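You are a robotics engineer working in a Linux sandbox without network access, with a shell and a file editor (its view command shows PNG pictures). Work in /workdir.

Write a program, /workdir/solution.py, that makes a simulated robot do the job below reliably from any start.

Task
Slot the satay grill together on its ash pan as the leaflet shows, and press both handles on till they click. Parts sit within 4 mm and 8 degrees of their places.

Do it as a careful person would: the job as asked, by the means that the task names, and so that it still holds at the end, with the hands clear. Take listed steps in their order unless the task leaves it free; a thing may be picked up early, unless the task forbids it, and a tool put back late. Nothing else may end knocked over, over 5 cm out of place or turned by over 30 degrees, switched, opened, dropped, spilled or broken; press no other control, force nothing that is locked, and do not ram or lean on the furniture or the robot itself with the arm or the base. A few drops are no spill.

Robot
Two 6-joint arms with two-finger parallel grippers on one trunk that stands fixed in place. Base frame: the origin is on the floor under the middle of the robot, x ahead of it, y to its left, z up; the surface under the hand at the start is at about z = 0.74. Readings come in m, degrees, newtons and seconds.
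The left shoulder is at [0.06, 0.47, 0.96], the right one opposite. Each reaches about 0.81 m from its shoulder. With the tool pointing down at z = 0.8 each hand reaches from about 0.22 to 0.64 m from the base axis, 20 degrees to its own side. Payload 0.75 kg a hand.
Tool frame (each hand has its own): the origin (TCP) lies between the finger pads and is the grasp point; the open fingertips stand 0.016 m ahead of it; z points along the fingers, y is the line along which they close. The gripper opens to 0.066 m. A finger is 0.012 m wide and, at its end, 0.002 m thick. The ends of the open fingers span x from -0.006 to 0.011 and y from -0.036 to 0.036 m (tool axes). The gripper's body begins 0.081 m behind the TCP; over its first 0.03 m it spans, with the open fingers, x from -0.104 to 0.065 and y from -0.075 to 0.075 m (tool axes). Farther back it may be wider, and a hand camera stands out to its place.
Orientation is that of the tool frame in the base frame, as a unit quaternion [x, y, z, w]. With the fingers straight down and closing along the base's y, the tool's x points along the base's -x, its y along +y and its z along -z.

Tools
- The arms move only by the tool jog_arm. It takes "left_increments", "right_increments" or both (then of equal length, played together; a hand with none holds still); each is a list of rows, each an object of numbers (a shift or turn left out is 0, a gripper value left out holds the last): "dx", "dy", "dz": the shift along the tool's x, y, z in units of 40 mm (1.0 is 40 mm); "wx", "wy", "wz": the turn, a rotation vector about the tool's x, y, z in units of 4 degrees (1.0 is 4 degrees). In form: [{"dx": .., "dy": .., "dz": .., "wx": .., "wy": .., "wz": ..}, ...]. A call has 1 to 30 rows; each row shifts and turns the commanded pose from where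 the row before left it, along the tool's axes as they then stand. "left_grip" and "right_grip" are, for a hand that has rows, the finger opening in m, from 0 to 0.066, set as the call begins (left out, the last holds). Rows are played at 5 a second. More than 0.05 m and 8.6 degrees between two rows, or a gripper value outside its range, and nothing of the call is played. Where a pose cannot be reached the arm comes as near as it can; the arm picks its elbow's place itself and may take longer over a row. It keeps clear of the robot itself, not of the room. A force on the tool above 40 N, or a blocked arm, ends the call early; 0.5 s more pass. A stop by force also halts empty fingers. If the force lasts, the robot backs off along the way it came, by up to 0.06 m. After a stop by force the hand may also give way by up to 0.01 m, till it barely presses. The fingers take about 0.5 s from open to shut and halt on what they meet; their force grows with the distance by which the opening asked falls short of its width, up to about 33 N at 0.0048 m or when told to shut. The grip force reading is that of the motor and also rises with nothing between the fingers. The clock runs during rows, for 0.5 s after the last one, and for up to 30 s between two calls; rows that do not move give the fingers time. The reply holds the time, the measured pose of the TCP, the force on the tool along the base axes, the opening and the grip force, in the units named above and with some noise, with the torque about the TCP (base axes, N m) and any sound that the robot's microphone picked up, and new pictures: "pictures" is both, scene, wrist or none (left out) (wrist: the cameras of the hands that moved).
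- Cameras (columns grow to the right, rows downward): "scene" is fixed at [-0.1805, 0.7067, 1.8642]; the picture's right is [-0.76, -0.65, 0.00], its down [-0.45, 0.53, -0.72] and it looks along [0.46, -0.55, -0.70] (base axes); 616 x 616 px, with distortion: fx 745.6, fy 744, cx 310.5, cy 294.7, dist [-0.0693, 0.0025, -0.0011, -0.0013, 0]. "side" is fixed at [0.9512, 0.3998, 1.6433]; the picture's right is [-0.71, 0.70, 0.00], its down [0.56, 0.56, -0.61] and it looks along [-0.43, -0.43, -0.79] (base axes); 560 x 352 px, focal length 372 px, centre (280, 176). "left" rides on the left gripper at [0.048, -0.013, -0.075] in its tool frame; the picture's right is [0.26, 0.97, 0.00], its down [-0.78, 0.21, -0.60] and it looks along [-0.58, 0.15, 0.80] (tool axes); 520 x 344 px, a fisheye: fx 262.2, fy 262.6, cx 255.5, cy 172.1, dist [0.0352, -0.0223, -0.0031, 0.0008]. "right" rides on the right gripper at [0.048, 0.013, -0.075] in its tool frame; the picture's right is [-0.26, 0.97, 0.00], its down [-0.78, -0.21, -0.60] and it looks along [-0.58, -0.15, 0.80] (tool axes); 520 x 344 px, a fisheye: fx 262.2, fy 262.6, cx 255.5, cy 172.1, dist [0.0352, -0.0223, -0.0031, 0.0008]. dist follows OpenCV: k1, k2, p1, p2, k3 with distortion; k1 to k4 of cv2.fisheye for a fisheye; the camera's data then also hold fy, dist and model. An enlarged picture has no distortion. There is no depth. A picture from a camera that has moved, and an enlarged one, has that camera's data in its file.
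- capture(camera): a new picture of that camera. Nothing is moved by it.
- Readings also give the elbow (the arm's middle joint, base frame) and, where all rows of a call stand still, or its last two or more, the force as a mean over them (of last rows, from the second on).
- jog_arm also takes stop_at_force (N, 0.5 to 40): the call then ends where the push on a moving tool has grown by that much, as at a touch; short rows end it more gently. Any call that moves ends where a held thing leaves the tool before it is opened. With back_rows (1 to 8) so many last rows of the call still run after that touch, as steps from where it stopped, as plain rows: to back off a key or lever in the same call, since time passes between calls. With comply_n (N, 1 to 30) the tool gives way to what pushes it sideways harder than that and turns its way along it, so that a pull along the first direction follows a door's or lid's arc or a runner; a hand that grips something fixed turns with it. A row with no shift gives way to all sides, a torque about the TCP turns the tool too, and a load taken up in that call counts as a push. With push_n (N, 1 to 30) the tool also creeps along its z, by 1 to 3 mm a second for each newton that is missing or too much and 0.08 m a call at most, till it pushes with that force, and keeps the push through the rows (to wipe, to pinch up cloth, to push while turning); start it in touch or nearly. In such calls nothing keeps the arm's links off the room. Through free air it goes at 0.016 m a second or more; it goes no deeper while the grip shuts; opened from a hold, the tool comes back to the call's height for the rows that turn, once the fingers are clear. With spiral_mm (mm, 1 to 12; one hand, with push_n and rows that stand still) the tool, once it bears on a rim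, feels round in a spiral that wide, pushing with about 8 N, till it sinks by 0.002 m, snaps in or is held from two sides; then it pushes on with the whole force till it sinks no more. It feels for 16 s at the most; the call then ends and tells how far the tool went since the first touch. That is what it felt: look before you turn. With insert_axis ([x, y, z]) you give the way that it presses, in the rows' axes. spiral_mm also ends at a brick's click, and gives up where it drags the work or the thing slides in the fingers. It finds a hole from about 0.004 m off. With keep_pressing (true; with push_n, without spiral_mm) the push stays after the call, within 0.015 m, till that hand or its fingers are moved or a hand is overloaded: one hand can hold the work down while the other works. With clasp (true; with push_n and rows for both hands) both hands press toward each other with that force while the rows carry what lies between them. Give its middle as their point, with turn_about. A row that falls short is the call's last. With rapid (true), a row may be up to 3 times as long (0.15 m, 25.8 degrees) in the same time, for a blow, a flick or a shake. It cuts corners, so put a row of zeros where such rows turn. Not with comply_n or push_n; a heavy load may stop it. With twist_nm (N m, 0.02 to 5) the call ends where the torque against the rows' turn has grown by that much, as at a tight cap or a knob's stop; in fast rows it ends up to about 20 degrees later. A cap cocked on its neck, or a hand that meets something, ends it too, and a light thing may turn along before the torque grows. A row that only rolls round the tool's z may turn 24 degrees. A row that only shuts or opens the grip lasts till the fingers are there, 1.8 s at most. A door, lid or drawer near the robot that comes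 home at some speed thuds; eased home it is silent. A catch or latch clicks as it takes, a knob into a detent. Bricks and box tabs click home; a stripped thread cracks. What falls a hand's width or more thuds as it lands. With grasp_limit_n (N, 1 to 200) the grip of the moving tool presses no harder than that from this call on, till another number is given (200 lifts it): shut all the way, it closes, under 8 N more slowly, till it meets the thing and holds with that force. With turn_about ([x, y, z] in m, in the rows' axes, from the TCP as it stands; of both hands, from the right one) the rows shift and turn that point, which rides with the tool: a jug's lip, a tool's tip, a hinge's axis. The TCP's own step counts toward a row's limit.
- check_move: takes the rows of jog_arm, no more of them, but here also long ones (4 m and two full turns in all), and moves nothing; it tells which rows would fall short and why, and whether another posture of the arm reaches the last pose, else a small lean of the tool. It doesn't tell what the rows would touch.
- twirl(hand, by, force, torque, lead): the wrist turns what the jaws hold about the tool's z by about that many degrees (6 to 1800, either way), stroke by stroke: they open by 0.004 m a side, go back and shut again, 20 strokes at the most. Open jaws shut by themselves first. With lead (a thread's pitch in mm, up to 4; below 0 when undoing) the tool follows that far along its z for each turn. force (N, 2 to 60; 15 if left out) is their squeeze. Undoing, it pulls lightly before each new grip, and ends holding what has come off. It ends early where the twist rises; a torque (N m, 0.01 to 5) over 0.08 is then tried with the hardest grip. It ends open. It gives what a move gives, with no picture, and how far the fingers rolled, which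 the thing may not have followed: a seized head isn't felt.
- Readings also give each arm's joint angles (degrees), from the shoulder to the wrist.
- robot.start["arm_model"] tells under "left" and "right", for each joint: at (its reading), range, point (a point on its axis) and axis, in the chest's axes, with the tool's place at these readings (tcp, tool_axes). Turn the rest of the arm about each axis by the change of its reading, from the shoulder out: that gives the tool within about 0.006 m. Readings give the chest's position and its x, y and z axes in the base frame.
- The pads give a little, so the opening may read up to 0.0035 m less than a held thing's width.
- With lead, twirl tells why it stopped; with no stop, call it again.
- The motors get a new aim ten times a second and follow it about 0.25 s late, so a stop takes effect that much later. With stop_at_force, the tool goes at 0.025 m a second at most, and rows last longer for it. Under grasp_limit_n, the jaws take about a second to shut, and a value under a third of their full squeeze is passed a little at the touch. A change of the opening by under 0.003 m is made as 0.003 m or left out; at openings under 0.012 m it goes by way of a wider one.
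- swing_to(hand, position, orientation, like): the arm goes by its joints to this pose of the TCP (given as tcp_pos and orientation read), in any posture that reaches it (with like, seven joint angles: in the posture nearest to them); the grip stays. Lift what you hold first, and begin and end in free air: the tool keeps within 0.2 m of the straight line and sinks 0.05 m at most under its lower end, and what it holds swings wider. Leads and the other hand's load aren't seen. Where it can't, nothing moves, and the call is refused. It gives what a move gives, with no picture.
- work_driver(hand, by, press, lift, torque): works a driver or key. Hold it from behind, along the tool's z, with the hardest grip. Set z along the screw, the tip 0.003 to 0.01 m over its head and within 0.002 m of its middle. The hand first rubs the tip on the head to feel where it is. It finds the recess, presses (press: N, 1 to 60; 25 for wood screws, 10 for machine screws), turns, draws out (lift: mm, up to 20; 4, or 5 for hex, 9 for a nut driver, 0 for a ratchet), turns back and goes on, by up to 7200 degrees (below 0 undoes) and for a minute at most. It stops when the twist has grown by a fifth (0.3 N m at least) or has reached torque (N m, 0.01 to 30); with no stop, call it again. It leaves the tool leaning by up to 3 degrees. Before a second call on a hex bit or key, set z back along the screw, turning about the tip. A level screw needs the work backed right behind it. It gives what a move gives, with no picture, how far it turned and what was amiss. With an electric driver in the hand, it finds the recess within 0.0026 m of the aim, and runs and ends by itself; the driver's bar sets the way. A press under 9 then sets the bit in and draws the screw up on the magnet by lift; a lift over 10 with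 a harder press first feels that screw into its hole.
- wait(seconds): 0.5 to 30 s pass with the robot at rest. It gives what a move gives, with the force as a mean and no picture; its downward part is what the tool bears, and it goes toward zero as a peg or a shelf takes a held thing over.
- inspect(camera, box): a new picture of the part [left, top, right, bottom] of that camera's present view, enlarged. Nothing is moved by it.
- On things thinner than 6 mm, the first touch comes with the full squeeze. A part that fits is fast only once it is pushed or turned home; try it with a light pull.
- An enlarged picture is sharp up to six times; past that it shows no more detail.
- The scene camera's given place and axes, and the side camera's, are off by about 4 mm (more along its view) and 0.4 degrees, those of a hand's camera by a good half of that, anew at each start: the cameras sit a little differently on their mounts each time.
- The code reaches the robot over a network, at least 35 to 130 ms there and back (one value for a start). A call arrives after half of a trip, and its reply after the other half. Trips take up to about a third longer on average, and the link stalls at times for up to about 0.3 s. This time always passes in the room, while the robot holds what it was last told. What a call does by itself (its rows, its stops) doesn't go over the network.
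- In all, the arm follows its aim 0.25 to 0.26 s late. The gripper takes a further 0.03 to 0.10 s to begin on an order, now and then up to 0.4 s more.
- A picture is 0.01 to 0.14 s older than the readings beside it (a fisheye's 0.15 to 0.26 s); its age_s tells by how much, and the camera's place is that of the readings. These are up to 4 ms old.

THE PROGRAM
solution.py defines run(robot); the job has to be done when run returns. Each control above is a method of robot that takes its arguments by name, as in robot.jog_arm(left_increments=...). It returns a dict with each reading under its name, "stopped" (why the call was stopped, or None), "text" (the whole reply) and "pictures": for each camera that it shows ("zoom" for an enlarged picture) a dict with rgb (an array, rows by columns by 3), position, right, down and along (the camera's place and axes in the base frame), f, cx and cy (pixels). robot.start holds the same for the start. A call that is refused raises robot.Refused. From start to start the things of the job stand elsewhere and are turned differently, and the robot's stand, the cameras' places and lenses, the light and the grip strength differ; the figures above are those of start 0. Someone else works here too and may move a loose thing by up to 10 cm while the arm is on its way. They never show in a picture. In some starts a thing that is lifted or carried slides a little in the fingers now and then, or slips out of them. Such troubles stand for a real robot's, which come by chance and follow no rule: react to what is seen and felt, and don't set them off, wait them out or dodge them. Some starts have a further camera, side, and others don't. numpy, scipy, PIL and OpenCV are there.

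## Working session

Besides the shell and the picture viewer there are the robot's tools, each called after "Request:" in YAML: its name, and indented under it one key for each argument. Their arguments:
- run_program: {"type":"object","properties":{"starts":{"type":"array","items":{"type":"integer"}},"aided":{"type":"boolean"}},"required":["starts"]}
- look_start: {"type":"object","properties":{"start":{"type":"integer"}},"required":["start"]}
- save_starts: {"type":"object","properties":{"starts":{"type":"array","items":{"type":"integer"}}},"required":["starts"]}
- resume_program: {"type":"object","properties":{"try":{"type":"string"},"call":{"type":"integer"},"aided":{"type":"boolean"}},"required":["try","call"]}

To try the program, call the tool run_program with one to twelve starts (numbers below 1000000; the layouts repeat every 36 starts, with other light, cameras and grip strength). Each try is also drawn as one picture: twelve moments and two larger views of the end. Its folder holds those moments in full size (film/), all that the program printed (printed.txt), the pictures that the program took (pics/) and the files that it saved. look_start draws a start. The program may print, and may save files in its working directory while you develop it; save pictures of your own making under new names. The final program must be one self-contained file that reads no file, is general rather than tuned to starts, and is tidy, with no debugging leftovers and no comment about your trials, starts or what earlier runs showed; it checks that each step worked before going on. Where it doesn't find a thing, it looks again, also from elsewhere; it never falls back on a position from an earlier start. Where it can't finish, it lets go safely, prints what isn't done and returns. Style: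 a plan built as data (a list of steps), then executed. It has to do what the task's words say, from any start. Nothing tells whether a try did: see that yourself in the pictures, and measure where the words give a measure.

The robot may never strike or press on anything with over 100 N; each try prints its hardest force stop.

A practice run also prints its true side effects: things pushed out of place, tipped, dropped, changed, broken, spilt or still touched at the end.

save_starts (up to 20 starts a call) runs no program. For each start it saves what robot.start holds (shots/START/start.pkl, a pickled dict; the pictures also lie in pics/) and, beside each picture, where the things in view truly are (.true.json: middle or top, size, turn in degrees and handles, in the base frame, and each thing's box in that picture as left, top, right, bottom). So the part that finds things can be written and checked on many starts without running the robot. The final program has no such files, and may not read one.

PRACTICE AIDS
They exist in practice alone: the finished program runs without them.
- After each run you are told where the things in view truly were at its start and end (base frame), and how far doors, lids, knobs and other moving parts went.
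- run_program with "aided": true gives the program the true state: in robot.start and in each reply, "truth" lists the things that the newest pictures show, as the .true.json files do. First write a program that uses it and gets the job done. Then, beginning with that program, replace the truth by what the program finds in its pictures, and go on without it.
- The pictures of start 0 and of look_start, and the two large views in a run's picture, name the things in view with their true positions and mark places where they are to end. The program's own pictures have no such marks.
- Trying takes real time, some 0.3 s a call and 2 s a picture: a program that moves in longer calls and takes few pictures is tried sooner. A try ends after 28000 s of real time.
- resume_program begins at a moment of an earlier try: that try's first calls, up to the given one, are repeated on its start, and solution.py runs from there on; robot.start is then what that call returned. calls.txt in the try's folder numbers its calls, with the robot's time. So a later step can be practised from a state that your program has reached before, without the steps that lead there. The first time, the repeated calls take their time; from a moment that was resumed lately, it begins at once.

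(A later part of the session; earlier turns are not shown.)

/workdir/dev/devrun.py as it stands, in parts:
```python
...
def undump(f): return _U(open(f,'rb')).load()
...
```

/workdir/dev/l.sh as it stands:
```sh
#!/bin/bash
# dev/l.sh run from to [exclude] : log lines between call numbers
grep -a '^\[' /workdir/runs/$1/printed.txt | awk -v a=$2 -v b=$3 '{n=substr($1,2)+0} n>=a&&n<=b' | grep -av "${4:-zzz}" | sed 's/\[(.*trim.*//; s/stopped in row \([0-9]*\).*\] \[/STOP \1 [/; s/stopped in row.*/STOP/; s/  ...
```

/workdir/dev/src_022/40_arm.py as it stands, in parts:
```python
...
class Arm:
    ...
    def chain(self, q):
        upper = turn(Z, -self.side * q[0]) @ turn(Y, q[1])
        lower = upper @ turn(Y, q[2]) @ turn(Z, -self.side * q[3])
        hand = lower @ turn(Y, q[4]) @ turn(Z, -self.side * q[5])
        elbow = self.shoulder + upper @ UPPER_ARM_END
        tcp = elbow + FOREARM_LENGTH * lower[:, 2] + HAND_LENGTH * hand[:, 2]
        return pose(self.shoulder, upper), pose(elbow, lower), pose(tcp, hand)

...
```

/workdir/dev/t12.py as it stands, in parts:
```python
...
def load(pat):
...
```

```bash
cd /workdir
dev/l.sh 022_start15 660 936 'aim\|travel\|glide\|AUDIT' 125 | awk 'NR<75'
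```

```text
[672] grasp left handle 20.799999999999997 [13.3 7.45 19.72 -0.31 -2.11 -1.43]
[675] TROUBLE the handle does not come loose
[676] way directly 0.6 l#0 c0.3 lean12 at(-3,23) w22/50 s542 n4 | l#0 c0.3 lean12 at(-3,23) w22/50 s550 n7
[682] see handle 44 0.93 [ 0.28 -0.21 0.16 -0.04 -0.04 -0.93] 
[702] grasp left handle 20.799999999999997 [-2. 3.37 13.96 0.17 1.47 -0.87]
[703] way directly 0.3 l#0 c0.3 lean10 at(-4,37) w22/50 s554 n1
[711] see handle 50 0.89 [ 0.94 -0.16 1.96 -0.44 0.57 -0.06] 
[712] line [ 0.68 -4.65 -4.59 1.1 1.02 -0.26]
[713] line [-0.2 -0.73 -8.56 1.56 1.61 0.08]
[714] line [ 0.2 -0.94 -4.68 0.35 0.67 0.11]
[715] line [-0.7 0.48 -3.18 0.48 0.29 -0.06]
[716] down 11 [-0.01 0.19 10.98 0.07 -0.08 -0.04] [15.3, -16.8, -0.2]
[717] down 5 [ 1.21 -0.83 11.86 -0.25 -0.3 0. ] [9.6, -13.1, 1.2]
[718] down 5 [ 0.92 -1.11 9.59 -0.02 -0.32 -0.17] [11.1, -14.7, 0.5]
[719] down 5 [-0.71 -0.33 4. 0.2 0.21 -0.39] [14.3, -17.3, -1.3]
[724] see handle 45 0.81 [ 0.17 -0.26 -0.32 -0.69 -0.68 0.2 ] 
[725] down 11 [ 1.45 -1.05 15.09 -0.02 -0.16 -0.02] [13.7, -13.6, 1.7]
[726] down 11 [ 1.24 -1.63 14.93 -0.3 -0.38 -0.1 ] [14.3, -17.2, 1.7]
[727] down 11 [ 2.18 -0.85 15.51 -0.18 0.02 -0.11] [12.6, -15.1, 2.0]
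[733] see handle 51 0.91 [ 0.12 -0.08 0.72 -0.27 0.17 -0.03] 
[735] line [ 0.12 0.43 -3.71 0.45 0.15 -0.05]
[736] line [ 0.58 0.02 1.35 -0.15 0.11 -0.17]
[737] down 11 [ 0.14 -0.74 16.14 -0.45 -0.13 0.1 ] [15.6, -16.4, -0.5]
[738] down 11 [ 1.81 -0.99 17.72 -0.6 -0.65 0.13] [12.2, -15.6, 1.2]
[739] down 11 [ 1.68 -1.17 16.13 -0.45 -0.59 -0.2 ] [11.9, -12.7, -1.0]
[745] see handle 51 0.84 [-0.39 -0.2 -0.34 -0.03 0.5 -0.26] 
[746] line [ 0.5 -0.03 1.01 0.04 -0.17 -0.27]
[747] down 11 [ 0.36 -1.31 17.93 -0.63 -0.4 -0.07] [15.1, -17.1, -1.1]
[748] down 11 [ 2.11 -1.87 22.31 -1.03 -0.73 0.12] [12.5, -14.6, 0.9]
[749] down 11 [ 0.82 -0.6 16.45 -0.51 -0.49 -0.34] [14.6, -17.5, 0.0]
[755] see handle 51 0.86 [ 0.2 0.28 0.42 0.27 -0.18 0.08] 
[756] line [ 1.33 0.91 3.55 -0.29 -0.4 0.1 ]
[757] line [ 0.25 -0.98 7.79 -0.62 -0.69 -0.05]
[758] line [ 1.29 0.14 8.89 -0.51 -0.63 -0.24]
[759] line [-0.12 -1.21 10.85 -0.71 -0.4 0.17]
[760] line [ 1.45 0.28 7.34 -0.13 -0.51 0.08]
[761] down 11 [-0.85 -1.69 15.97 -0.6 -0.14 0.31] [-1.2, 2.8, 4.6]
[762] down 11 [-0.43 -0.85 14.3 -0.24 0. 0.15] [9.3, -11.6, 0.7]
[763] down 11 [-1.12 0.41 5.68 0.45 0.37 -0.08] [14.7, -15.4, -0.1]
[764] down 5 [-1.07 0.87 1.61 0.23 0.24 0.14] [13.5, -16.3, 0.0]
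[764] TROUBLE the left handle does not go in
[765] way directly 0.3 l#0 c0.3 lean11 at(-5,35) w22/50 s553 n1
[771] see handle 47 0.89 [ 0.41 -0.31 -0.38 -0.74 -0.88 0.27] 
[772] line [ 1.58 -2.57 10.2 -0.23 -0.1 -0.41]
[773] line [ 0.43 -0.93 6.06 0.19 0.3 -0.05]
[774] line [ 0.12 -0.71 2.13 0.19 0.28 -0.21]
[775] down 11 [ 0.47 -1.24 18.23 0.01 0.19 -0.21] [8.4, -9.2, 2.8]
[776] down 11 [-0.08 -0.47 10.35 0.28 0.38 0.21] [11.9, -15.5, 0.8]
[777] down 5 [-0.4 0.01 6.87 0.25 0.4 0.14] [12.2, -12.7, 1.4]
[782] see handle 46 0.77 [ 0.32 -0.42 0.68 -0.7 -0.8 -0.16] 
[783] line [-0.07 -0.26 4.62 -0.07 0.01 0.11]
[784] line [ 0.19 -0.54 2.91 0.09 0.08 -0.31]
[785] down 11 [-0.58 -0.22 14.2 0.02 0.2 -0.13] [3.1, -3.8, 3.7]
[786] down 11 [-0.39 2.28 6.07 0.6 0.36 -0.07] [6.3, -7.4, 2.3]
[787] down 5 [ 0.48 -3.98 16.12 -0.6 -0.35 -0.08] [8.4, -11.0, 14.0]
[789] down 5 [ 1.26 -3.18 15.68 -0.69 -0.45 -0.21] [8.2, -13.4, 16.0]
[792] down 5 [ 0.53 -3.03 15.3 -0.62 -0.54 -0.54] [3.5, -6.5, 12.2]
[798] see handle 51 0.82 [-1. 0.26 0.07 0.42 1.37 0.03] 
[799] line [-0.25 0.48 -5.34 0.76 0.66 -0.15]
[800] line [-1.95 -0.68 -5.34 0.22 0.84 -0.03]
[801] line [ 1.13 1.98 -5.29 0.39 0.59 -0.26]
[802] line [-1.51 0.17 -5.4 0.14 0.33 0.16]
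[803] line [ 0.31 -0.29 -0.23 0.16 -0.13 0.06]
[804] down 11 [ 0.55 -0.77 15.78 -0.12 -0.41 -0.14] [12.3, -13.5, 7.3]
[807] down 11 [ 1.75 -0.78 22.34 -0.57 -0.48 -0.11] [3.0, -3.0, 3.8]
[810] down 11 [ 0.19 -0.99 15.52 -0.24 -0.27 -0.07] [6.4, -7.9, 6.0]
[816] see handle 43 0.87 [0.22 0.22 0.47 0.38 0.1 0.08] 
[817] line [ 0.47 1.56 -4.96 0.57 0.28 0.32]
[818] line [ 1.69 -0.1 6.69 -0.51 -0.69 0.36]
[819] line [ 1.04 -0.67 7.35 -0.41 -0.57 -0.53]
[820] line [ 0.48 -1.51 10.14 -0.54 -0.55 0.35]
[821] line [-0.01 -0.69 7.13 -0.29 -0.42 -0.23]
[822] down 11 [ 0.57 1.75 16.97 -0.47 -0.43 0.32] [0.9, 0.4, 3.0]
[823] down 11 [-0.19 1.39 9.3 -0.11 -0.07 0.25] [12.1, -15.3, 1.0]
```

```bash
cd /workdir && dev/l.sh 022_start15 630 712 'aim' 150 | grep -a 'left\|way' | head -24; python3 - <<'E'
import sys;sys.path.insert(0,'/workdir/dev')
from t12 import *
np.set_printoptions(precision=2,suppress=True,linewidth=200)
for r in load('022_start15'):
    if 645<=r['i']<=680 and r['h']=='left': print(r['i'],r['n'],'st %.3f'%r['st'],r['q'],r['F'].round())
for s in sorted(glob.glob('/workdir/runs/022_start15/state_*.pkl'),key=lambda s:int(re.findall(r'(\d+)\.pkl',s)[0]))[-9::2]:
    a=undump(s).cell.arms[0];print(s[-13:],a.servo.state[6:18],a.servo.state[24:],gap(a.command,a.chain(a.joints)[-1]))
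E
```

```text
[635] way by_the_board 3.4 r#143 c0.3 lean0 at(2,22) w22/50 s526 n35 | l#143 c0.3 lean12 at(-3,23) w22/50 s544 n296 | l#0 c0.3 lean12 at(-3,23) w22/50
[646] way directly 0.6 l#0 c0.3 lean12 at(-3,23) w22/50 s544 n5 | l#0 c0.3 lean12 at(-3,23) w22/50 s553 n7
[648] travel left 20 err [-1.26 0.91 -5.59 1.01 5.01 -4.39]
[656] glide left 4 miss 10.46 mm 1.46 deg 
[659] glide left 2 miss 7.40 mm 1.45 deg 
[662] glide left 2 miss 12.61 mm 1.56 deg 
[665] glide left 2 miss 7.86 mm 1.79 deg 
[668] glide left 2 miss 11.06 mm 1.44 deg 
[671] glide left 2 miss 10.10 mm 1.39 deg 
[672] grasp left handle 20.799999999999997 [13.3 7.45 19.72 -0.31 -2.11 -1.43]
[676] way directly 0.6 l#0 c0.3 lean12 at(-3,23) w22/50 s542 n4 | l#0 c0.3 lean12 at(-3,23) w22/50 s550 n7
[678] travel left 30 err [-0.65 3.26 -2.75 0.97 2.49 -2.25]
[686] glide left 4 miss 5.23 mm 0.88 deg 
[689] glide left 2 miss 10.35 mm 0.80 deg 
[692] glide left 2 miss 8.76 mm 0.95 deg 
[695] glide left 2 miss 7.78 mm 0.99 deg 
[698] glide left 2 miss 11.26 mm 0.86 deg 
[701] glide left 2 miss 9.91 mm 0.93 deg 
[702] grasp left handle 20.799999999999997 [-2. 3.37 13.96 0.17 1.47 -0.87]
[703] way directly 0.3 l#0 c0.3 lean10 at(-4,37) w22/50 s554 n1
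[704] travel left 16 err [ 0.11 1.88 -5.3 0.7 2.86 -0.76]
648 21 st 0.559 [ 62.7  48.6  56.7 -11.2  66.7  49.4] [ 2. -3.  5.]
649 1 st 0.569 [ 61.5  49.6  51.4 -10.2  70.9  45.6] [-10.  19.  -1.]
653 13 st 0.557 [ 62.6  51.5  57.6 -11.2  64.9  49. ] [  7. -12.  -1.]
654 4 st 0.558 [ 62.9  50.3  57.  -11.2  65.2  50. ] [ 11. -21.  -3.]
655 4 st 0.558 [ 63.1  50.3  57.1 -11.3  65.1  50.9] [  8. -16.  -1.]
656 4 st 0.556 [ 63.2  50.2  57.9 -11.3  64.5  51.3] [  8. -15.  -1.]
657 7 st 0.553 [ 63.3  52.   59.5 -11.7  61.7  52.2] [ 2. -4.  4.]
658 7 st 0.551 [ 63.4  52.8  60.2 -11.7  60.2  52.6] [-1. -0.  4.]
659 5 st 0.552 [ 63.3  52.8  60.1 -11.6  60.   52.4] [  6. -13.  -2.]
660 3 st 0.551 [ 63.3  52.1  60.5 -11.6  60.3  52.3] [  8. -16.  -7.]
661 6 st 0.550 [ 63.1  52.1  60.6 -11.3  60.   51.9] [  7. -13.  -1.]
662 6 st 0.551 [ 63.1  52.1  60.4 -11.3  60.1  51.8] [  7. -12.  -1.]
663 3 st 0.554 [ 63.4  52.1  59.2 -11.4  61.5  51.9] [-2.  7. -3.]
664 7 st 0.554 [ 63.4  53.2  59.2 -11.7  60.6  52.4] [ 2. -3.  4.]
665 5 st 0.554 [ 63.3  53.2  59.1 -11.4  60.6  51.9] [ 5. -8. -3.]
666 3 st 0.549 [ 63.1  51.7  61.3 -11.4  60.5  51.9] [  8. -20.  -4.]
667 6 st 0.549 [ 62.9  51.6  61.4 -11.5  59.4  51.7] [  6. -13.  -1.]
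668 6 st 0.548 [ 62.9  51.6  61.6 -11.6  59.1  51.8] [  7. -13.  -1.]
669 3 st 0.555 [ 63.5  52.5  58.7 -11.5  61.7  51.8] [-9. 17.  2.]
670 7 st 0.555 [ 63.6  53.5  58.6 -11.7  60.9  52.4] [ 2. -4.  4.]
671 5 st 0.556 [ 63.5  53.5  58.1 -11.6  61.1  52.4] [  7. -15.  -1.]
672 4 st 0.563 [ 63.   53.9  54.6 -10.2  64.5  50.2] [-10.  18.   2.]
673 6 st 0.577 [62.5 54.2 47.  -8.8 72.4 47.5] [-6. 11. -3.]
674 27 st 0.554 [ 63.3  53.   59.2 -11.7  60.7  52.3] [ 10. -17.  -1.]
675 3 st 0.561 [ 62.9  53.3  55.7 -10.5  64.1  50.3] [-9. 19.  2.]
676 5 st 0.573 [62.5 53.3 49.1 -9.2 71.1 47.8] [-6. 12. -3.]
677 30 st 0.551 [  63.7   50.6   60.5  -11.6   64.  -128. ] [ 10. -19.  -5.]
678 1 st 0.551 [  63.7   50.6   60.5  -11.6   63.9 -128. ] [  9. -18.  -4.]
679 1 st 0.556 [  63.2   50.6   57.9  -10.5   66.2 -129.5] [-4.  8. -3.]
state_625.pkl [ 0.19  1.07  0.17  0.31  0.11  0.19  0.46 -1.77  5.07 -0.5  -0.77 -1.45] [ 2.97 -1.4   4.15  1.54  0.1 ] (0.02233304744541967, 1.3579986154047807)
state_646.pkl [ 0.2   1.11  0.19  0.31  0.1   0.19  0.41 -2.54  5.5  -0.63 -0.95 -1.43] [ 2.92 -2.17  4.    1.13  0.09] (0.026754517513846787, 2.397338491382986)
state_703.pkl [ 0.19  0.76  0.21  0.3   0.24  0.3   1.32 -2.63  6.87 -0.6  -3.09  1.69] [ 0.93 -1.08  4.74  3.09 -0.03] (0.019249218496769124, 2.954031264623751)
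state_839.pkl [ 0.19  0.73  0.15  0.3   0.24  0.29  1.18 -4.54  9.33 -0.87 -4.48  1.88] [ 0.91 -0.98  5.19  2.94 -0.02] (0.015757122073190553, 2.168839123290793)
state_908.pkl [ 0.19  0.69  0.15  0.3   0.23  0.29  1.3  -4.91  9.95 -1.06 -5.01  1.92] [ 0.78 -0.82  5.26  3.05 -0.03] (0.02249756735047531, 3.0652115074439377)
```

```bash
cd /workdir; for d in runs/022*; do grep -a 'travel' $d/printed.txt | python3 -c "
import sys,re
o=[]
for l in sys.stdin:
    v=[abs(float(x)) for x in re.findall(r'-?[\d.]+',l.split('err')[1])]
    if max(v[:3])>1.5 or max(v)>2.2: o.append(l.split()[0][1:]+l.split()[3][0]+':%.1f'%max(v))
print('$d',*o[:14])"; done
```

```text
runs/022_start0
runs/022_start10
runs/022_start11
runs/022_start15 365l:5.2 396l:8.1 429r:1.6 431l:7.6 462l:5.9 494l:5.9 537l:4.9 557l:4.3 587l:4.5 648l:5.6 678l:3.3 704l:5.3 766l:2.7 840l:1.6
runs/022_start16 390l:1.7
runs/022_start3 446l:1.5
runs/022_start39
runs/022_start40 740r:1.5
runs/022_start6
runs/022_start7
```

```bash
cd /workdir && dev/l.sh 022_start15 290 366 'aim' 130 | grep -a 'left\|way' | tail -7; python3 - <<'E'
import sys;sys.path.insert(0,'/workdir/dev')
from t12 import *
np.set_printoptions(precision=2,suppress=True,linewidth=200)
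for r in load('022_start15'):
    if 315<=r['i']<=366 and r['h']=='left' and r['n']>8: print(r['i'],r['n'],'st %.3f'%r['st'],r['q'],r['F'].round(),[l[:200] for l in r['text'].split('\n') if l and not l.startswith(('left','right','chest','t:'))])
E
```

```text
[311] way directly 2.8 r#0 c0.4 lean25 at(-9,46) w4/32 s486 n2 | r#0 c2.4 lean33 at(-9,46) w4/25 s557 n13
[322] way directly 2.4 r#0 c2.4 lean33 at(-9,48) w4/25 s558 n1
[326] travel left 21 err [-0.01 -0.1 -0.05 0.07 -0.18 -0.1 ]
[354] PLACED left grate 2.6 mm 1.9 deg [ 0.64 47.41 7.61]
[354] way directly 4.4 r#0 c2.3 lean31 at(-9,51) w4/25 s562 n8 | r#0 c2.1 lean33 at(-9,51) w4/25 s557 n45
[364] way directly 1.2 r#0 c1.2 lean33 at(-10,51) w4/25 s556 n1
[365] travel left 5 err [-3.04 -2.57 -2.65 -1.26 -2.61 -5.2 ]
326 22 st 0.430 [ 75.7  37.6 100.8 -99.3  72.  -16.2] [ 2. -2.  4.] []
```

```bash
cd /workdir && ls && wc -l src/*.py
```

```text
dev
ls_truth.py
pics
rect.py
runs
shots
solution.py
src
start0
v
    97 src/10_base.py
   187 src/20_shapes.py
   253 src/30_vision.py
   157 src/35_finding.py
   306 src/40_arm.py
   282 src/50_cell.py
   238 src/60_grips.py
   145 src/70_plan.py
    86 src/75_stock.py
    60 src/78_descent.py
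   436 src/80_job.py
  2247 total
```

```bash
cd /workdir && cat src/10_base.py src/40_arm.py
```

```text
"""Slots the satay grill together on its ash pan and presses the handles on.

The program keeps a small solid model of the work place. It fits that model's edges to the
pictures, which tells where the parts and the hands truly are, and steers by the result.
Lengths are in metres and angles in degrees, except that shapes are drawn in millimetres
and that small turns (rotation vectors) are in radians.
"""
import copy
import functools
import heapq
import itertools
import re
from collections import Counter, namedtuple

import cv2
import numpy as np
from scipy.linalg import block_diag
from scipy.optimize import linprog
from scipy.spatial.distance import cdist
from scipy.spatial.transform import Rotation
from scipy.stats import qmc

cv2.setNumThreads(1)
MM, DEG = 1e-3, np.pi / 180
X, Y, Z = np.eye(3)
HANDS = ("left", "right")


class Trouble(Exception):
    """A step did not work out."""


# ------------------------------------------------------------------------------ poses

def turn(axis, degrees):
    return cv2.Rodrigues(np.asarray(axis, float) * (degrees * DEG))[0]


def pose(place=(0, 0, 0), axes=None):
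    T = np.eye(4)
    T[:3, 3] = place
    if axes is not None:
        T[:3, :3] = axes
    return T


def turned(axis, degrees):
    return pose(axes=turn(axis, degrees))


def inverse(T):
    return pose(-T[:3, :3].T @ T[:3, 3], T[:3, :3].T)


def apply(T, points):
    return np.asarray(points) @ T[:3, :3].T + T[:3, 3]


def shifted(T, shift):
    return pose(T[:3, 3] + shift, T[:3, :3])


def twist(v):
    """The pose of a small motion: a shift followed by a rotation vector."""
    return pose(v[:3], cv2.Rodrigues(np.array(v[3:], float))[0])


def untwist(T):
    return np.r_[T[:3, 3], Rotation.from_matrix(T[:3, :3]).as_rotvec()]


def blend(A, B, share):
    return A @ twist(untwist(inverse(A) @ B) * share)


def gap(A, B):
    """Distance and angle between two poses."""
    v = untwist(inverse(A) @ B)
    return np.linalg.norm(v[:3]), np.linalg.norm(v[3:]) / DEG


def unit(v):
    return v / np.maximum(np.linalg.norm(v, axis=-1, keepdims=True), 1e-12)


def spread(millimetres, degrees):
    """Covariance of a pose that is known to so many millimetres and degrees."""
    return np.diag(np.r_[np.ones(3) * millimetres * MM, np.ones(3) * degrees * DEG] ** 2)


def carried(covariance, T):
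    """The covariance of a pose, told for a frame that is fixed to it at T."""
    A = block_diag(T[:3, :3].T, T[:3, :3].T)
    A[:3, 3:] = T[:3, :3].T @ np.cross(np.eye(3), T[:3, 3]).T
    return A @ covariance @ A.T


# ------------------------------------------------------------------------------- arms

UPPER_ARM_END, FOREARM_LENGTH, HAND_LENGTH = np.array([0.0595, 0, 0.3]), 0.3, 0.1997
JOINT_RANGE = np.array([(-60, 110), (-60, 70), (20, 160), (-150, 150), (10, 123), (-172, 172)])
FULL_REACH, WIDE_OPEN = 0.603, 0.066
RESTING = np.array([15.0, -10, 100, 0, 85, 15])
GIVE = np.array([0, 0.3, 0.2, 0.6, 0.6, 0.6])  # degrees for each newton metre
# With the elbow straighter than this, the friction of shoulder and elbow reads as a force that
# stops the arm if they turn against each other. So there they are always urged the same way.
STRAIGHT_ELBOW, URGE = 55, np.array([0, -0.2, 0.4, 0, -0.2, 0])
SINKING = np.array([0, 10.4, 5.2, 0, 0, 0]) * MM  # of the wrist for each degree, at full stretch


class Servo:
    """Learns by how much each soft joint stays behind its command, from friction and from weight.

    The state is: the error of the commanded pose, the friction, a drifting rest and the give
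    under a load (six numbers each), the arm's own sag (four), and how the shoulder's friction
    grows with what it bears.
    """

    def __init__(self):
        self.state = np.r_[np.zeros(6), 0.15, 1.15, 0.4, 0.17, 0.22, 0.17, np.zeros(6), GIVE, 2.8, 2.5, 1.1, 1.0, 0.085]
        self.doubt = block_diag(spread((2, 2, 10), (1, 1, 0.2)), np.diag(np.r_[
            0.04, 0.15, 0.08, 0.05, 0.05, 0.05, np.full(6, 0.05), 0, 0.08, 0.1, 0.3, 0.3, 0.3, 0.5, 1.5, 0.5, 2.0, 0.025] ** 2))

    @staticmethod
    def terms(q, ways, load):
        """The matrix that gives command minus angle from the state, for joints that move these ways."""
        slant = np.sin(np.cumsum([q[1] + 11, q[2] - 11, q[4] * np.cos(q[3] * DEG)]) * DEG) * (-0.3, -0.3, -0.1)
        sag = np.zeros((6, 4))
        sag[[1, 1, 2, 4], range(4)] = slant[0] + slant[1], slant[2], slant[1], slant[2]
        binding = np.eye(6)[1] * ways * (abs(slant @ (19, 13, 7) + load[1]) - 7)
        return np.c_[np.zeros((6, 6)), np.diag(ways), np.eye(6), np.diag(load), sag, binding]

    def unsettle(self, degrees):
        self.doubt[12:18, 12:18] += np.diag(np.square(degrees * np.array([0.5, 2, 1, 1, 1, 1])))

    def lose_command(self):
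        self.doubt[:6], self.doubt[:, :6] = 0, 0
        self.doubt[:6, :6] = spread((2.5, 2.5, 6), 0.5)

    def learn(self, terms, lead, aim):
        """Take in a measured lead, given how the joints follow the aim; gives the correction of the command."""
        noise = aim @ spread(0.6, 0.16) @ aim.T + 0.06 ** 2 * np.eye(len(lead))
        gain = self.doubt @ terms.T @ np.linalg.inv(terms @ self.doubt @ terms.T + noise)
        self.state += gain @ (lead - terms @ self.state)
        self.doubt -= gain @ terms @ self.doubt
        correction = twist(self.state[:6])
        self.state[:6] = 0
        return correction


class Arm:
    """One arm: its kinematics, their calibration by its camera, and its moves."""

    def __init__(self, robot, name):
        self.robot, self.name, self.side = robot, name, 1 if name == "left" else -1
        start = robot.start
        self.shoulder = np.add(start["chest position"], start["arm_model"][name]["point"][1]).round(3)
        self.errors, self.sightings, self.trim = np.zeros(18), [], None
        self.error_prior = block_diag(np.diag(np.square([1.3, 0.6, 0.8, 3.5, 2, 2.5])), spread((12, 12, 5), 0.3), spread(0.7, 0.2))
        self.error_doubt = self.error_prior
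        self.hand = Frame(pose(), shape=PALM, traced=False)
        self.tips = [Frame(pose(), self.hand, FINGER_TIPS[s]) for s in SIGNS]
        self.gripper = [self.hand] + self.tips + [Frame(pose(), tip, FINGER_ROOTS[s], traced=False)
                                                  for s, tip in zip(SIGNS, self.tips)]
        self.links = [Frame(pose(), shape=shape, traced=False) for shape in (UPPER_ARM, FOREARM)]
        self.held, self.held_width, self.servo, self.still, self.heard_click = None, 0, Servo(), True, False
        self.read(start)
        self.command = self.chain(self.joints)[-1]
        self.anchor = pose(self.command[:3, 3])
        self.camera = Frame(inverse(self.command) @ camera_pose(start["pictures"][name]), self.hand)

    # Kinematics, as the motors have them and as they truly are.

    def chain(self, q):
        upper = turn(Z, -self.side * q[0]) @ turn(Y, q[1])
        lower = upper @ turn(Y, q[2]) @ turn(Z, -self.side * q[3])
        hand = lower @ turn(Y, q[4]) @ turn(Z, -self.side * q[5])
        elbow = self.shoulder + upper @ UPPER_ARM_END
        tcp = elbow + FOREARM_LENGTH * lower[:, 2] + HAND_LENGTH * hand[:, 2]
        return pose(self.shoulder, upper), pose(elbow, lower), pose(tcp, hand)

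    def solve(self, T):
        """Joint angles for one pose of the tool, or for a stack of them."""
        x, y, z = (T[..., :3, 3] - HAND_LENGTH * T[..., :3, 2] - self.shoulder).T
        a, b, c = np.linalg.norm(UPPER_ARM_END), FOREARM_LENGTH, np.sqrt(x * x + y * y + z * z)
        crook = np.arctan2(UPPER_ARM_END[0], UPPER_ARM_END[2])
        rise, bend = np.arccos(np.clip([(a * a + c * c - b * b) / (2 * a * c), (c * c - a * a - b * b) / (2 * a * b)], -1, 1))
        heading, pitch = np.arctan2(y, x), np.arccos(z / c) - rise
        forearm = Rotation.from_euler("ZY", np.stack([heading, pitch + bend], -1)).as_matrix()
        u, v, w = (forearm.swapaxes(-1, -2) @ T[..., :3, :3]).T
        return np.stack([-self.side * heading, pitch - crook, bend + crook, -self.side * np.arctan2(w[1], w[0]),
                         np.arccos(np.clip(w[2], -1, 1)), -self.side * np.arctan2(v[2], -u[2])], -1) / DEG

    def stand(self, errors):
        return pose(self.shoulder) @ twist(errors[6:12]) @ pose(-self.shoulder)

    def modelled(self, q, errors):
        return self.stand(errors) @ self.chain(q + errors[:6])[-1] @ twist(errors[12:])

    def trimmed(self, T):
        return T if self.trim is None else self.trim @ T

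    def motor_pose(self, T):
        return inverse(self.trimmed(self.stand(self.errors))) @ T @ inverse(twist(self.errors[12:]))

    def joints_for(self, T):
        return self.solve(self.motor_pose(T)) - self.errors[:6]

    def stretch(self, T):
        """Distance from the shoulder to the wrist with the tool at T."""
        T = self.motor_pose(T)
        return np.linalg.norm(T[..., :3, 3] - HAND_LENGTH * T[..., :3, 2] - self.shoulder, axis=-1)

    def strain(self, T):
        """How awkward it is to hold the tool at T; inf where the arm cannot.

        Near full stretch the joints' friction reads as a large force, which stops the arm.
        """
        stretch, q = self.stretch(T), self.joints_for(T)
        room = np.minimum(q - JOINT_RANGE[:, 0], JOINT_RANGE[:, 1] - q).min(-1)
        strain = (np.maximum([(stretch - 0.56) / 0.014, (stretch - 0.58) / 0.0045, (18 - room) / 9], 0) ** 3).sum(0)
        return np.where((stretch > FULL_REACH - 3 * MM) | (room < 2), np.inf, strain)

    def posture(self, q, opening):
        """Set the arm's frames to these joint angles and this opening of the fingers."""
        for link, T in zip(self.links, self.chain(q + self.errors[:6])):
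            link.local = self.stand(self.errors) @ T
        self.hand.local = self.trimmed(self.modelled(q, self.errors))
        for s, tip in zip(SIGNS, self.tips):
            tip.local = pose(Y * s * opening / 2)

    def sensitivity(self, q):
        back = inverse(self.modelled(q, self.errors))
        moves = np.array([back @ self.modelled(q, self.errors + 1e-6 * e) for e in np.eye(len(self.errors))])
        return moves[:, [0, 1, 2, 2, 0, 1], [3, 3, 3, 1, 2, 0]].T / 1e-6

    def doubt(self):
        J = self.sensitivity(self.joints)
        return J @ self.error_doubt @ J.T + spread(0.8, 0.15)

    def calibrate(self):
        """Take the hand's pose as it was just seen, and fit the arm's errors to all such sightings."""
        self.sightings = self.sightings[:10] + self.sightings[10:][-25:] + [(self.joints, self.hand.local, self.hand.doubt)]
        for _ in range(3 if len(self.sightings) < 6 else 1):
            total = np.linalg.inv(self.error_prior)
            pull = -total @ self.errors
            for q, seen, doubt in self.sightings:
                J, miss = self.sensitivity(q), untwist(inverse(self.modelled(q, self.errors)) @ seen)
                weight = np.linalg.inv(doubt + spread(0.5, 0.08))
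                if len(self.sightings) >= 6:
                    weight /= np.sqrt(1 + miss @ weight @ miss / 12)
                total, pull = total + J.T @ weight @ J, pull + J.T @ weight @ miss
            self.error_doubt = np.linalg.inv(total)
            self.errors = self.errors + self.error_doubt @ pull

    def believe_sighting(self):
        """Let small moves from here on start from the hand's pose as it was just seen."""
        self.trim = self.hand.local @ inverse(self.modelled(self.joints, self.errors))

    # Readings and moves.

    def read(self, reply):
        """Take the joint angles from a reply, sharpened by the tool's pose, which is read more finely."""
        q = np.delete(reply[self.name + "_joint angles"], 2).astype(float)
        told = pose(reply[self.name + "_tcp_pos"], Rotation.from_quat(reply[self.name + "_orientation"]).as_matrix())
        back = inverse(self.chain(q)[-1])
        J = np.array([untwist(back @ self.chain(q + 0.01 * e)[-1]) / 0.01 for e in np.eye(6)]).T
        weight = np.linalg.inv(spread(0.12, 0.04))
        self.joints = q + np.linalg.solve(J.T @ weight @ J + np.eye(6) / 0.035 ** 2, J.T @ weight @ untwist(back @ told))
        self.opening, self.reply = reply[self.name + "_width"], reply
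        self.posture(self.joints, self.opening)

    def send(self, commands, **options):
        """Play commanded joint angles, one for each row. Gives the reason if the robot stopped."""
        rows, poses = [], [self.command]
        for q in commands:
            start, goal = poses[-1], self.chain(q)[-1]
            count = int(max(np.divide(gap(start, goal), (0.048, 8.3)))) + 1
            for k in range(count):
                poses.append(blend(start, goal, (k + 1) / count))
                step = untwist(inverse(poses[-2]) @ poses[-1]) / np.repeat([0.04, 4 * DEG], 3)
                rows.append(dict(zip(("dx", "dy", "dz", "wx", "wy", "wz"), step.round(7).tolist())))
        if "grip" in options:
            options[self.name + "_grip"] = float(options.pop("grip"))
        for first in range(0, len(rows), 30):
            self.read(self.robot.jog_arm(**{self.name + "_increments": rows[first:first + 30]}, **options))
            self.command, self.still = poses[-1], False
            self.heard_click |= bool(re.search("heard:.*(snap|click)", self.reply["text"]))
            log_reply(self)
            if self.reply["stopped"]:
                self.command = self.chain(self.joints + 0.8 * self.lead(self.joints))[-1]
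                self.anchor = pose(self.command[:3, 3])
                self.servo.lose_command()
                break
        if self.held and self.opening < 0.4 * self.held_width:
            raise Trouble(f"the {self.held.kind} slipped out of the {self.name} hand")
        return self.reply["stopped"]

    def levers(self, q, point):
        """The torques with which the joints make a point of the tool push with one newton along each axis."""
        upper, lower, hand = self.chain(q)
        axes = [-self.side * Z, upper[:3, 1], upper[:3, 1], -self.side * lower[:3, 2], lower[:3, 1], -self.side * hand[:3, 2]]
        pivots = [self.shoulder] * 2 + [lower[:3, 3]] + [apply(hand, -HAND_LENGTH * Z)] * 3
        return np.cross(axes, apply(hand, point) - pivots)

    def terms(self, q, ways):
        """The servo model's terms, with the load that the hand holds."""
        part = self.held
        load = self.levers(q, apply(part.local, part.shape.middle)) @ Z * WEIGHTS[part.kind] if part else np.zeros(6)
        return self.servo.terms(q, ways, load)

    def lead(self, q, ways=0):
        """By how much the command has to be ahead of joints that move these ways."""
        return self.terms(q, ways * np.ones(6)) @ self.servo.state

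    def tacked(self, path):
        """The path, changed so that near full stretch shoulder and elbow take turns, first the one that lifts."""
        def crossing(step):
            change = step[1] - step[0]
            return np.sign(change[2]) * (change[1] * change[2] < 0 and min(step[0][2], step[1][2]) < STRAIGHT_ELBOW)

        for crossed, steps in itertools.groupby(zip([self.joints, *path], path), crossing):
            (first, *_), rows = zip(*steps)
            top = np.minimum(first, rows[-1])
            up, down = (first - top) @ SINKING, (rows[-1] - top) @ SINKING
            if crossed and min(up, down) > 2 * MM:
                between = first + (rows[-1] - first) * up / (up + down)
                low, high = (self.chain(q)[-1] @ pose(-HAND_LENGTH * Z) for q in (between, np.where(SINKING, top, between)))
                top = self.solve(pose(high[:3, 3], low[:3, :3]) @ pose(HAND_LENGTH * Z))
                pace = np.clip(gap(self.chain(first)[-1], self.chain(rows[-1])[-1])[0] / len(rows), 4 * MM, (up + down) / len(rows))
                rows = [a + (b - a) * share for a, b, way in ((first, top, up), (top, rows[-1], down)) for share in eased(way / pace)]
            yield from rows

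    def follow(self, path, free=True, **options):
        """Run through joint angles, one set for each row, leading each joint by what it stays behind.

        In free air, the outcome teaches the servo model.
        """
        before, path, commands, ways, sinking = self.joints, list(self.tacked(path)), [], np.zeros(6), 0
        for q, last in zip(path, [before, *path]):
            ways = np.clip(ways + (q - last) / (0.05, 0.04, 0.1, 0.15, 0.15, 0.2), -1, 1)
            sinking = np.clip(sinking + (q - last) @ SINKING / (0.4 * MM), -1, 1)
            if q[2] < STRAIGHT_ELBOW:
                ways[1:3], q = sinking, q + sinking * URGE
            commands.append(q + self.lead(q, ways))
        stopped = self.send(commands + commands[-1:], **options)
        self.servo.unsettle(0.01 + 0.008 * np.sqrt(np.abs(self.joints - before)))
        if free and not stopped:
            terms, commanded = self.terms(self.joints, ways), self.solve(self.command)
            nudges = np.array([twist(e) for e in np.eye(6) * 1e-5])
            terms[:, :6] = (commanded - self.solve(self.anchor @ nudges @ inverse(self.anchor) @ self.command)).T / 1e-5
            aim = (commanded - self.solve(self.command @ nudges)).T / 1e-5
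            moved = self.joints - before
            telling = (np.abs(ways) == 1) & ((np.abs(moved) > 0.1) | ((path[-1] - self.joints) * ways > 0.06))
            telling[1:3] &= path[-1][2] >= STRAIGHT_ELBOW or moved[1:3] * sinking > 0.1
            correction = self.servo.learn(terms[telling], (commanded - self.joints)[telling], aim[telling])
            self.command = self.anchor @ correction @ inverse(self.anchor) @ self.command
        return stopped

    def rest(self, rows=1, **options):
        """Command the joints to where they are, so that they neither creep nor push."""
        self.send([self.joints + self.lead(self.joints)] * rows, **options)
        self.still = True

    def push(self, T, direction, forces):
        """Push along a direction with the fingertips at T, with one of these forces in each row."""
        q = self.joints_for(T)
        ways = np.clip((q - self.joints_for(shifted(T, -3 * MM * direction))) / 0.1, -1, 1)
        give = GIVE * (self.levers(q, FINGERTIP) @ direction)
        return self.send(q + self.lead(q, ways) + np.outer(forces, give))

    def line(self, goal, pace, start=None):
        """Joint angles along the straight way to a pose, at about pace metres a row."""
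        start = self.hand.pose if start is None else start
        distance, angle = gap(start, goal)
        return [self.joints_for(blend(start, goal, share)) for share in eased(max(distance, angle / 200) / pace)]


def eased(rows):
    """Shares of a way for a move of about so many rows that starts and ends gently."""
    count = int(np.ceil(rows + min(rows, 2)))
    speed = np.minimum(np.minimum(np.arange(count) + 1, (count - 0.6 - np.arange(count)) * 0.8), 2)
    return np.cumsum(speed) / speed.sum() if count else np.ones(1)


def clearance(movers, others, enough=0.03):
    """The least distance between two sets of bodies, looked at up to enough."""
    least = enough
    others = [(b.shape, b.pose) for b in others]
    boxes = np.array([apply(T, shape.box) for shape, T in others])
    lows, highs = boxes.min(1), boxes.max(1)
    for mover in movers:
        T = mover.pose
        box = apply(T, mover.shape.box)
        for k in np.flatnonzero(np.maximum(lows - box.max(0), box.min(0) - highs).max(1) < least):
            between = inverse(others[k][1]) @ T
            for one, other, M in ((mover.shape, others[k][0], between), (others[k][0], mover.shape, inverse(between))):
                points = apply(M, one.skin)
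                points = points[((points > other.low - enough) & (points < other.high + enough)).all(1)]
                least = min(least, other.outside(points).min(initial=enough))
    return least
```

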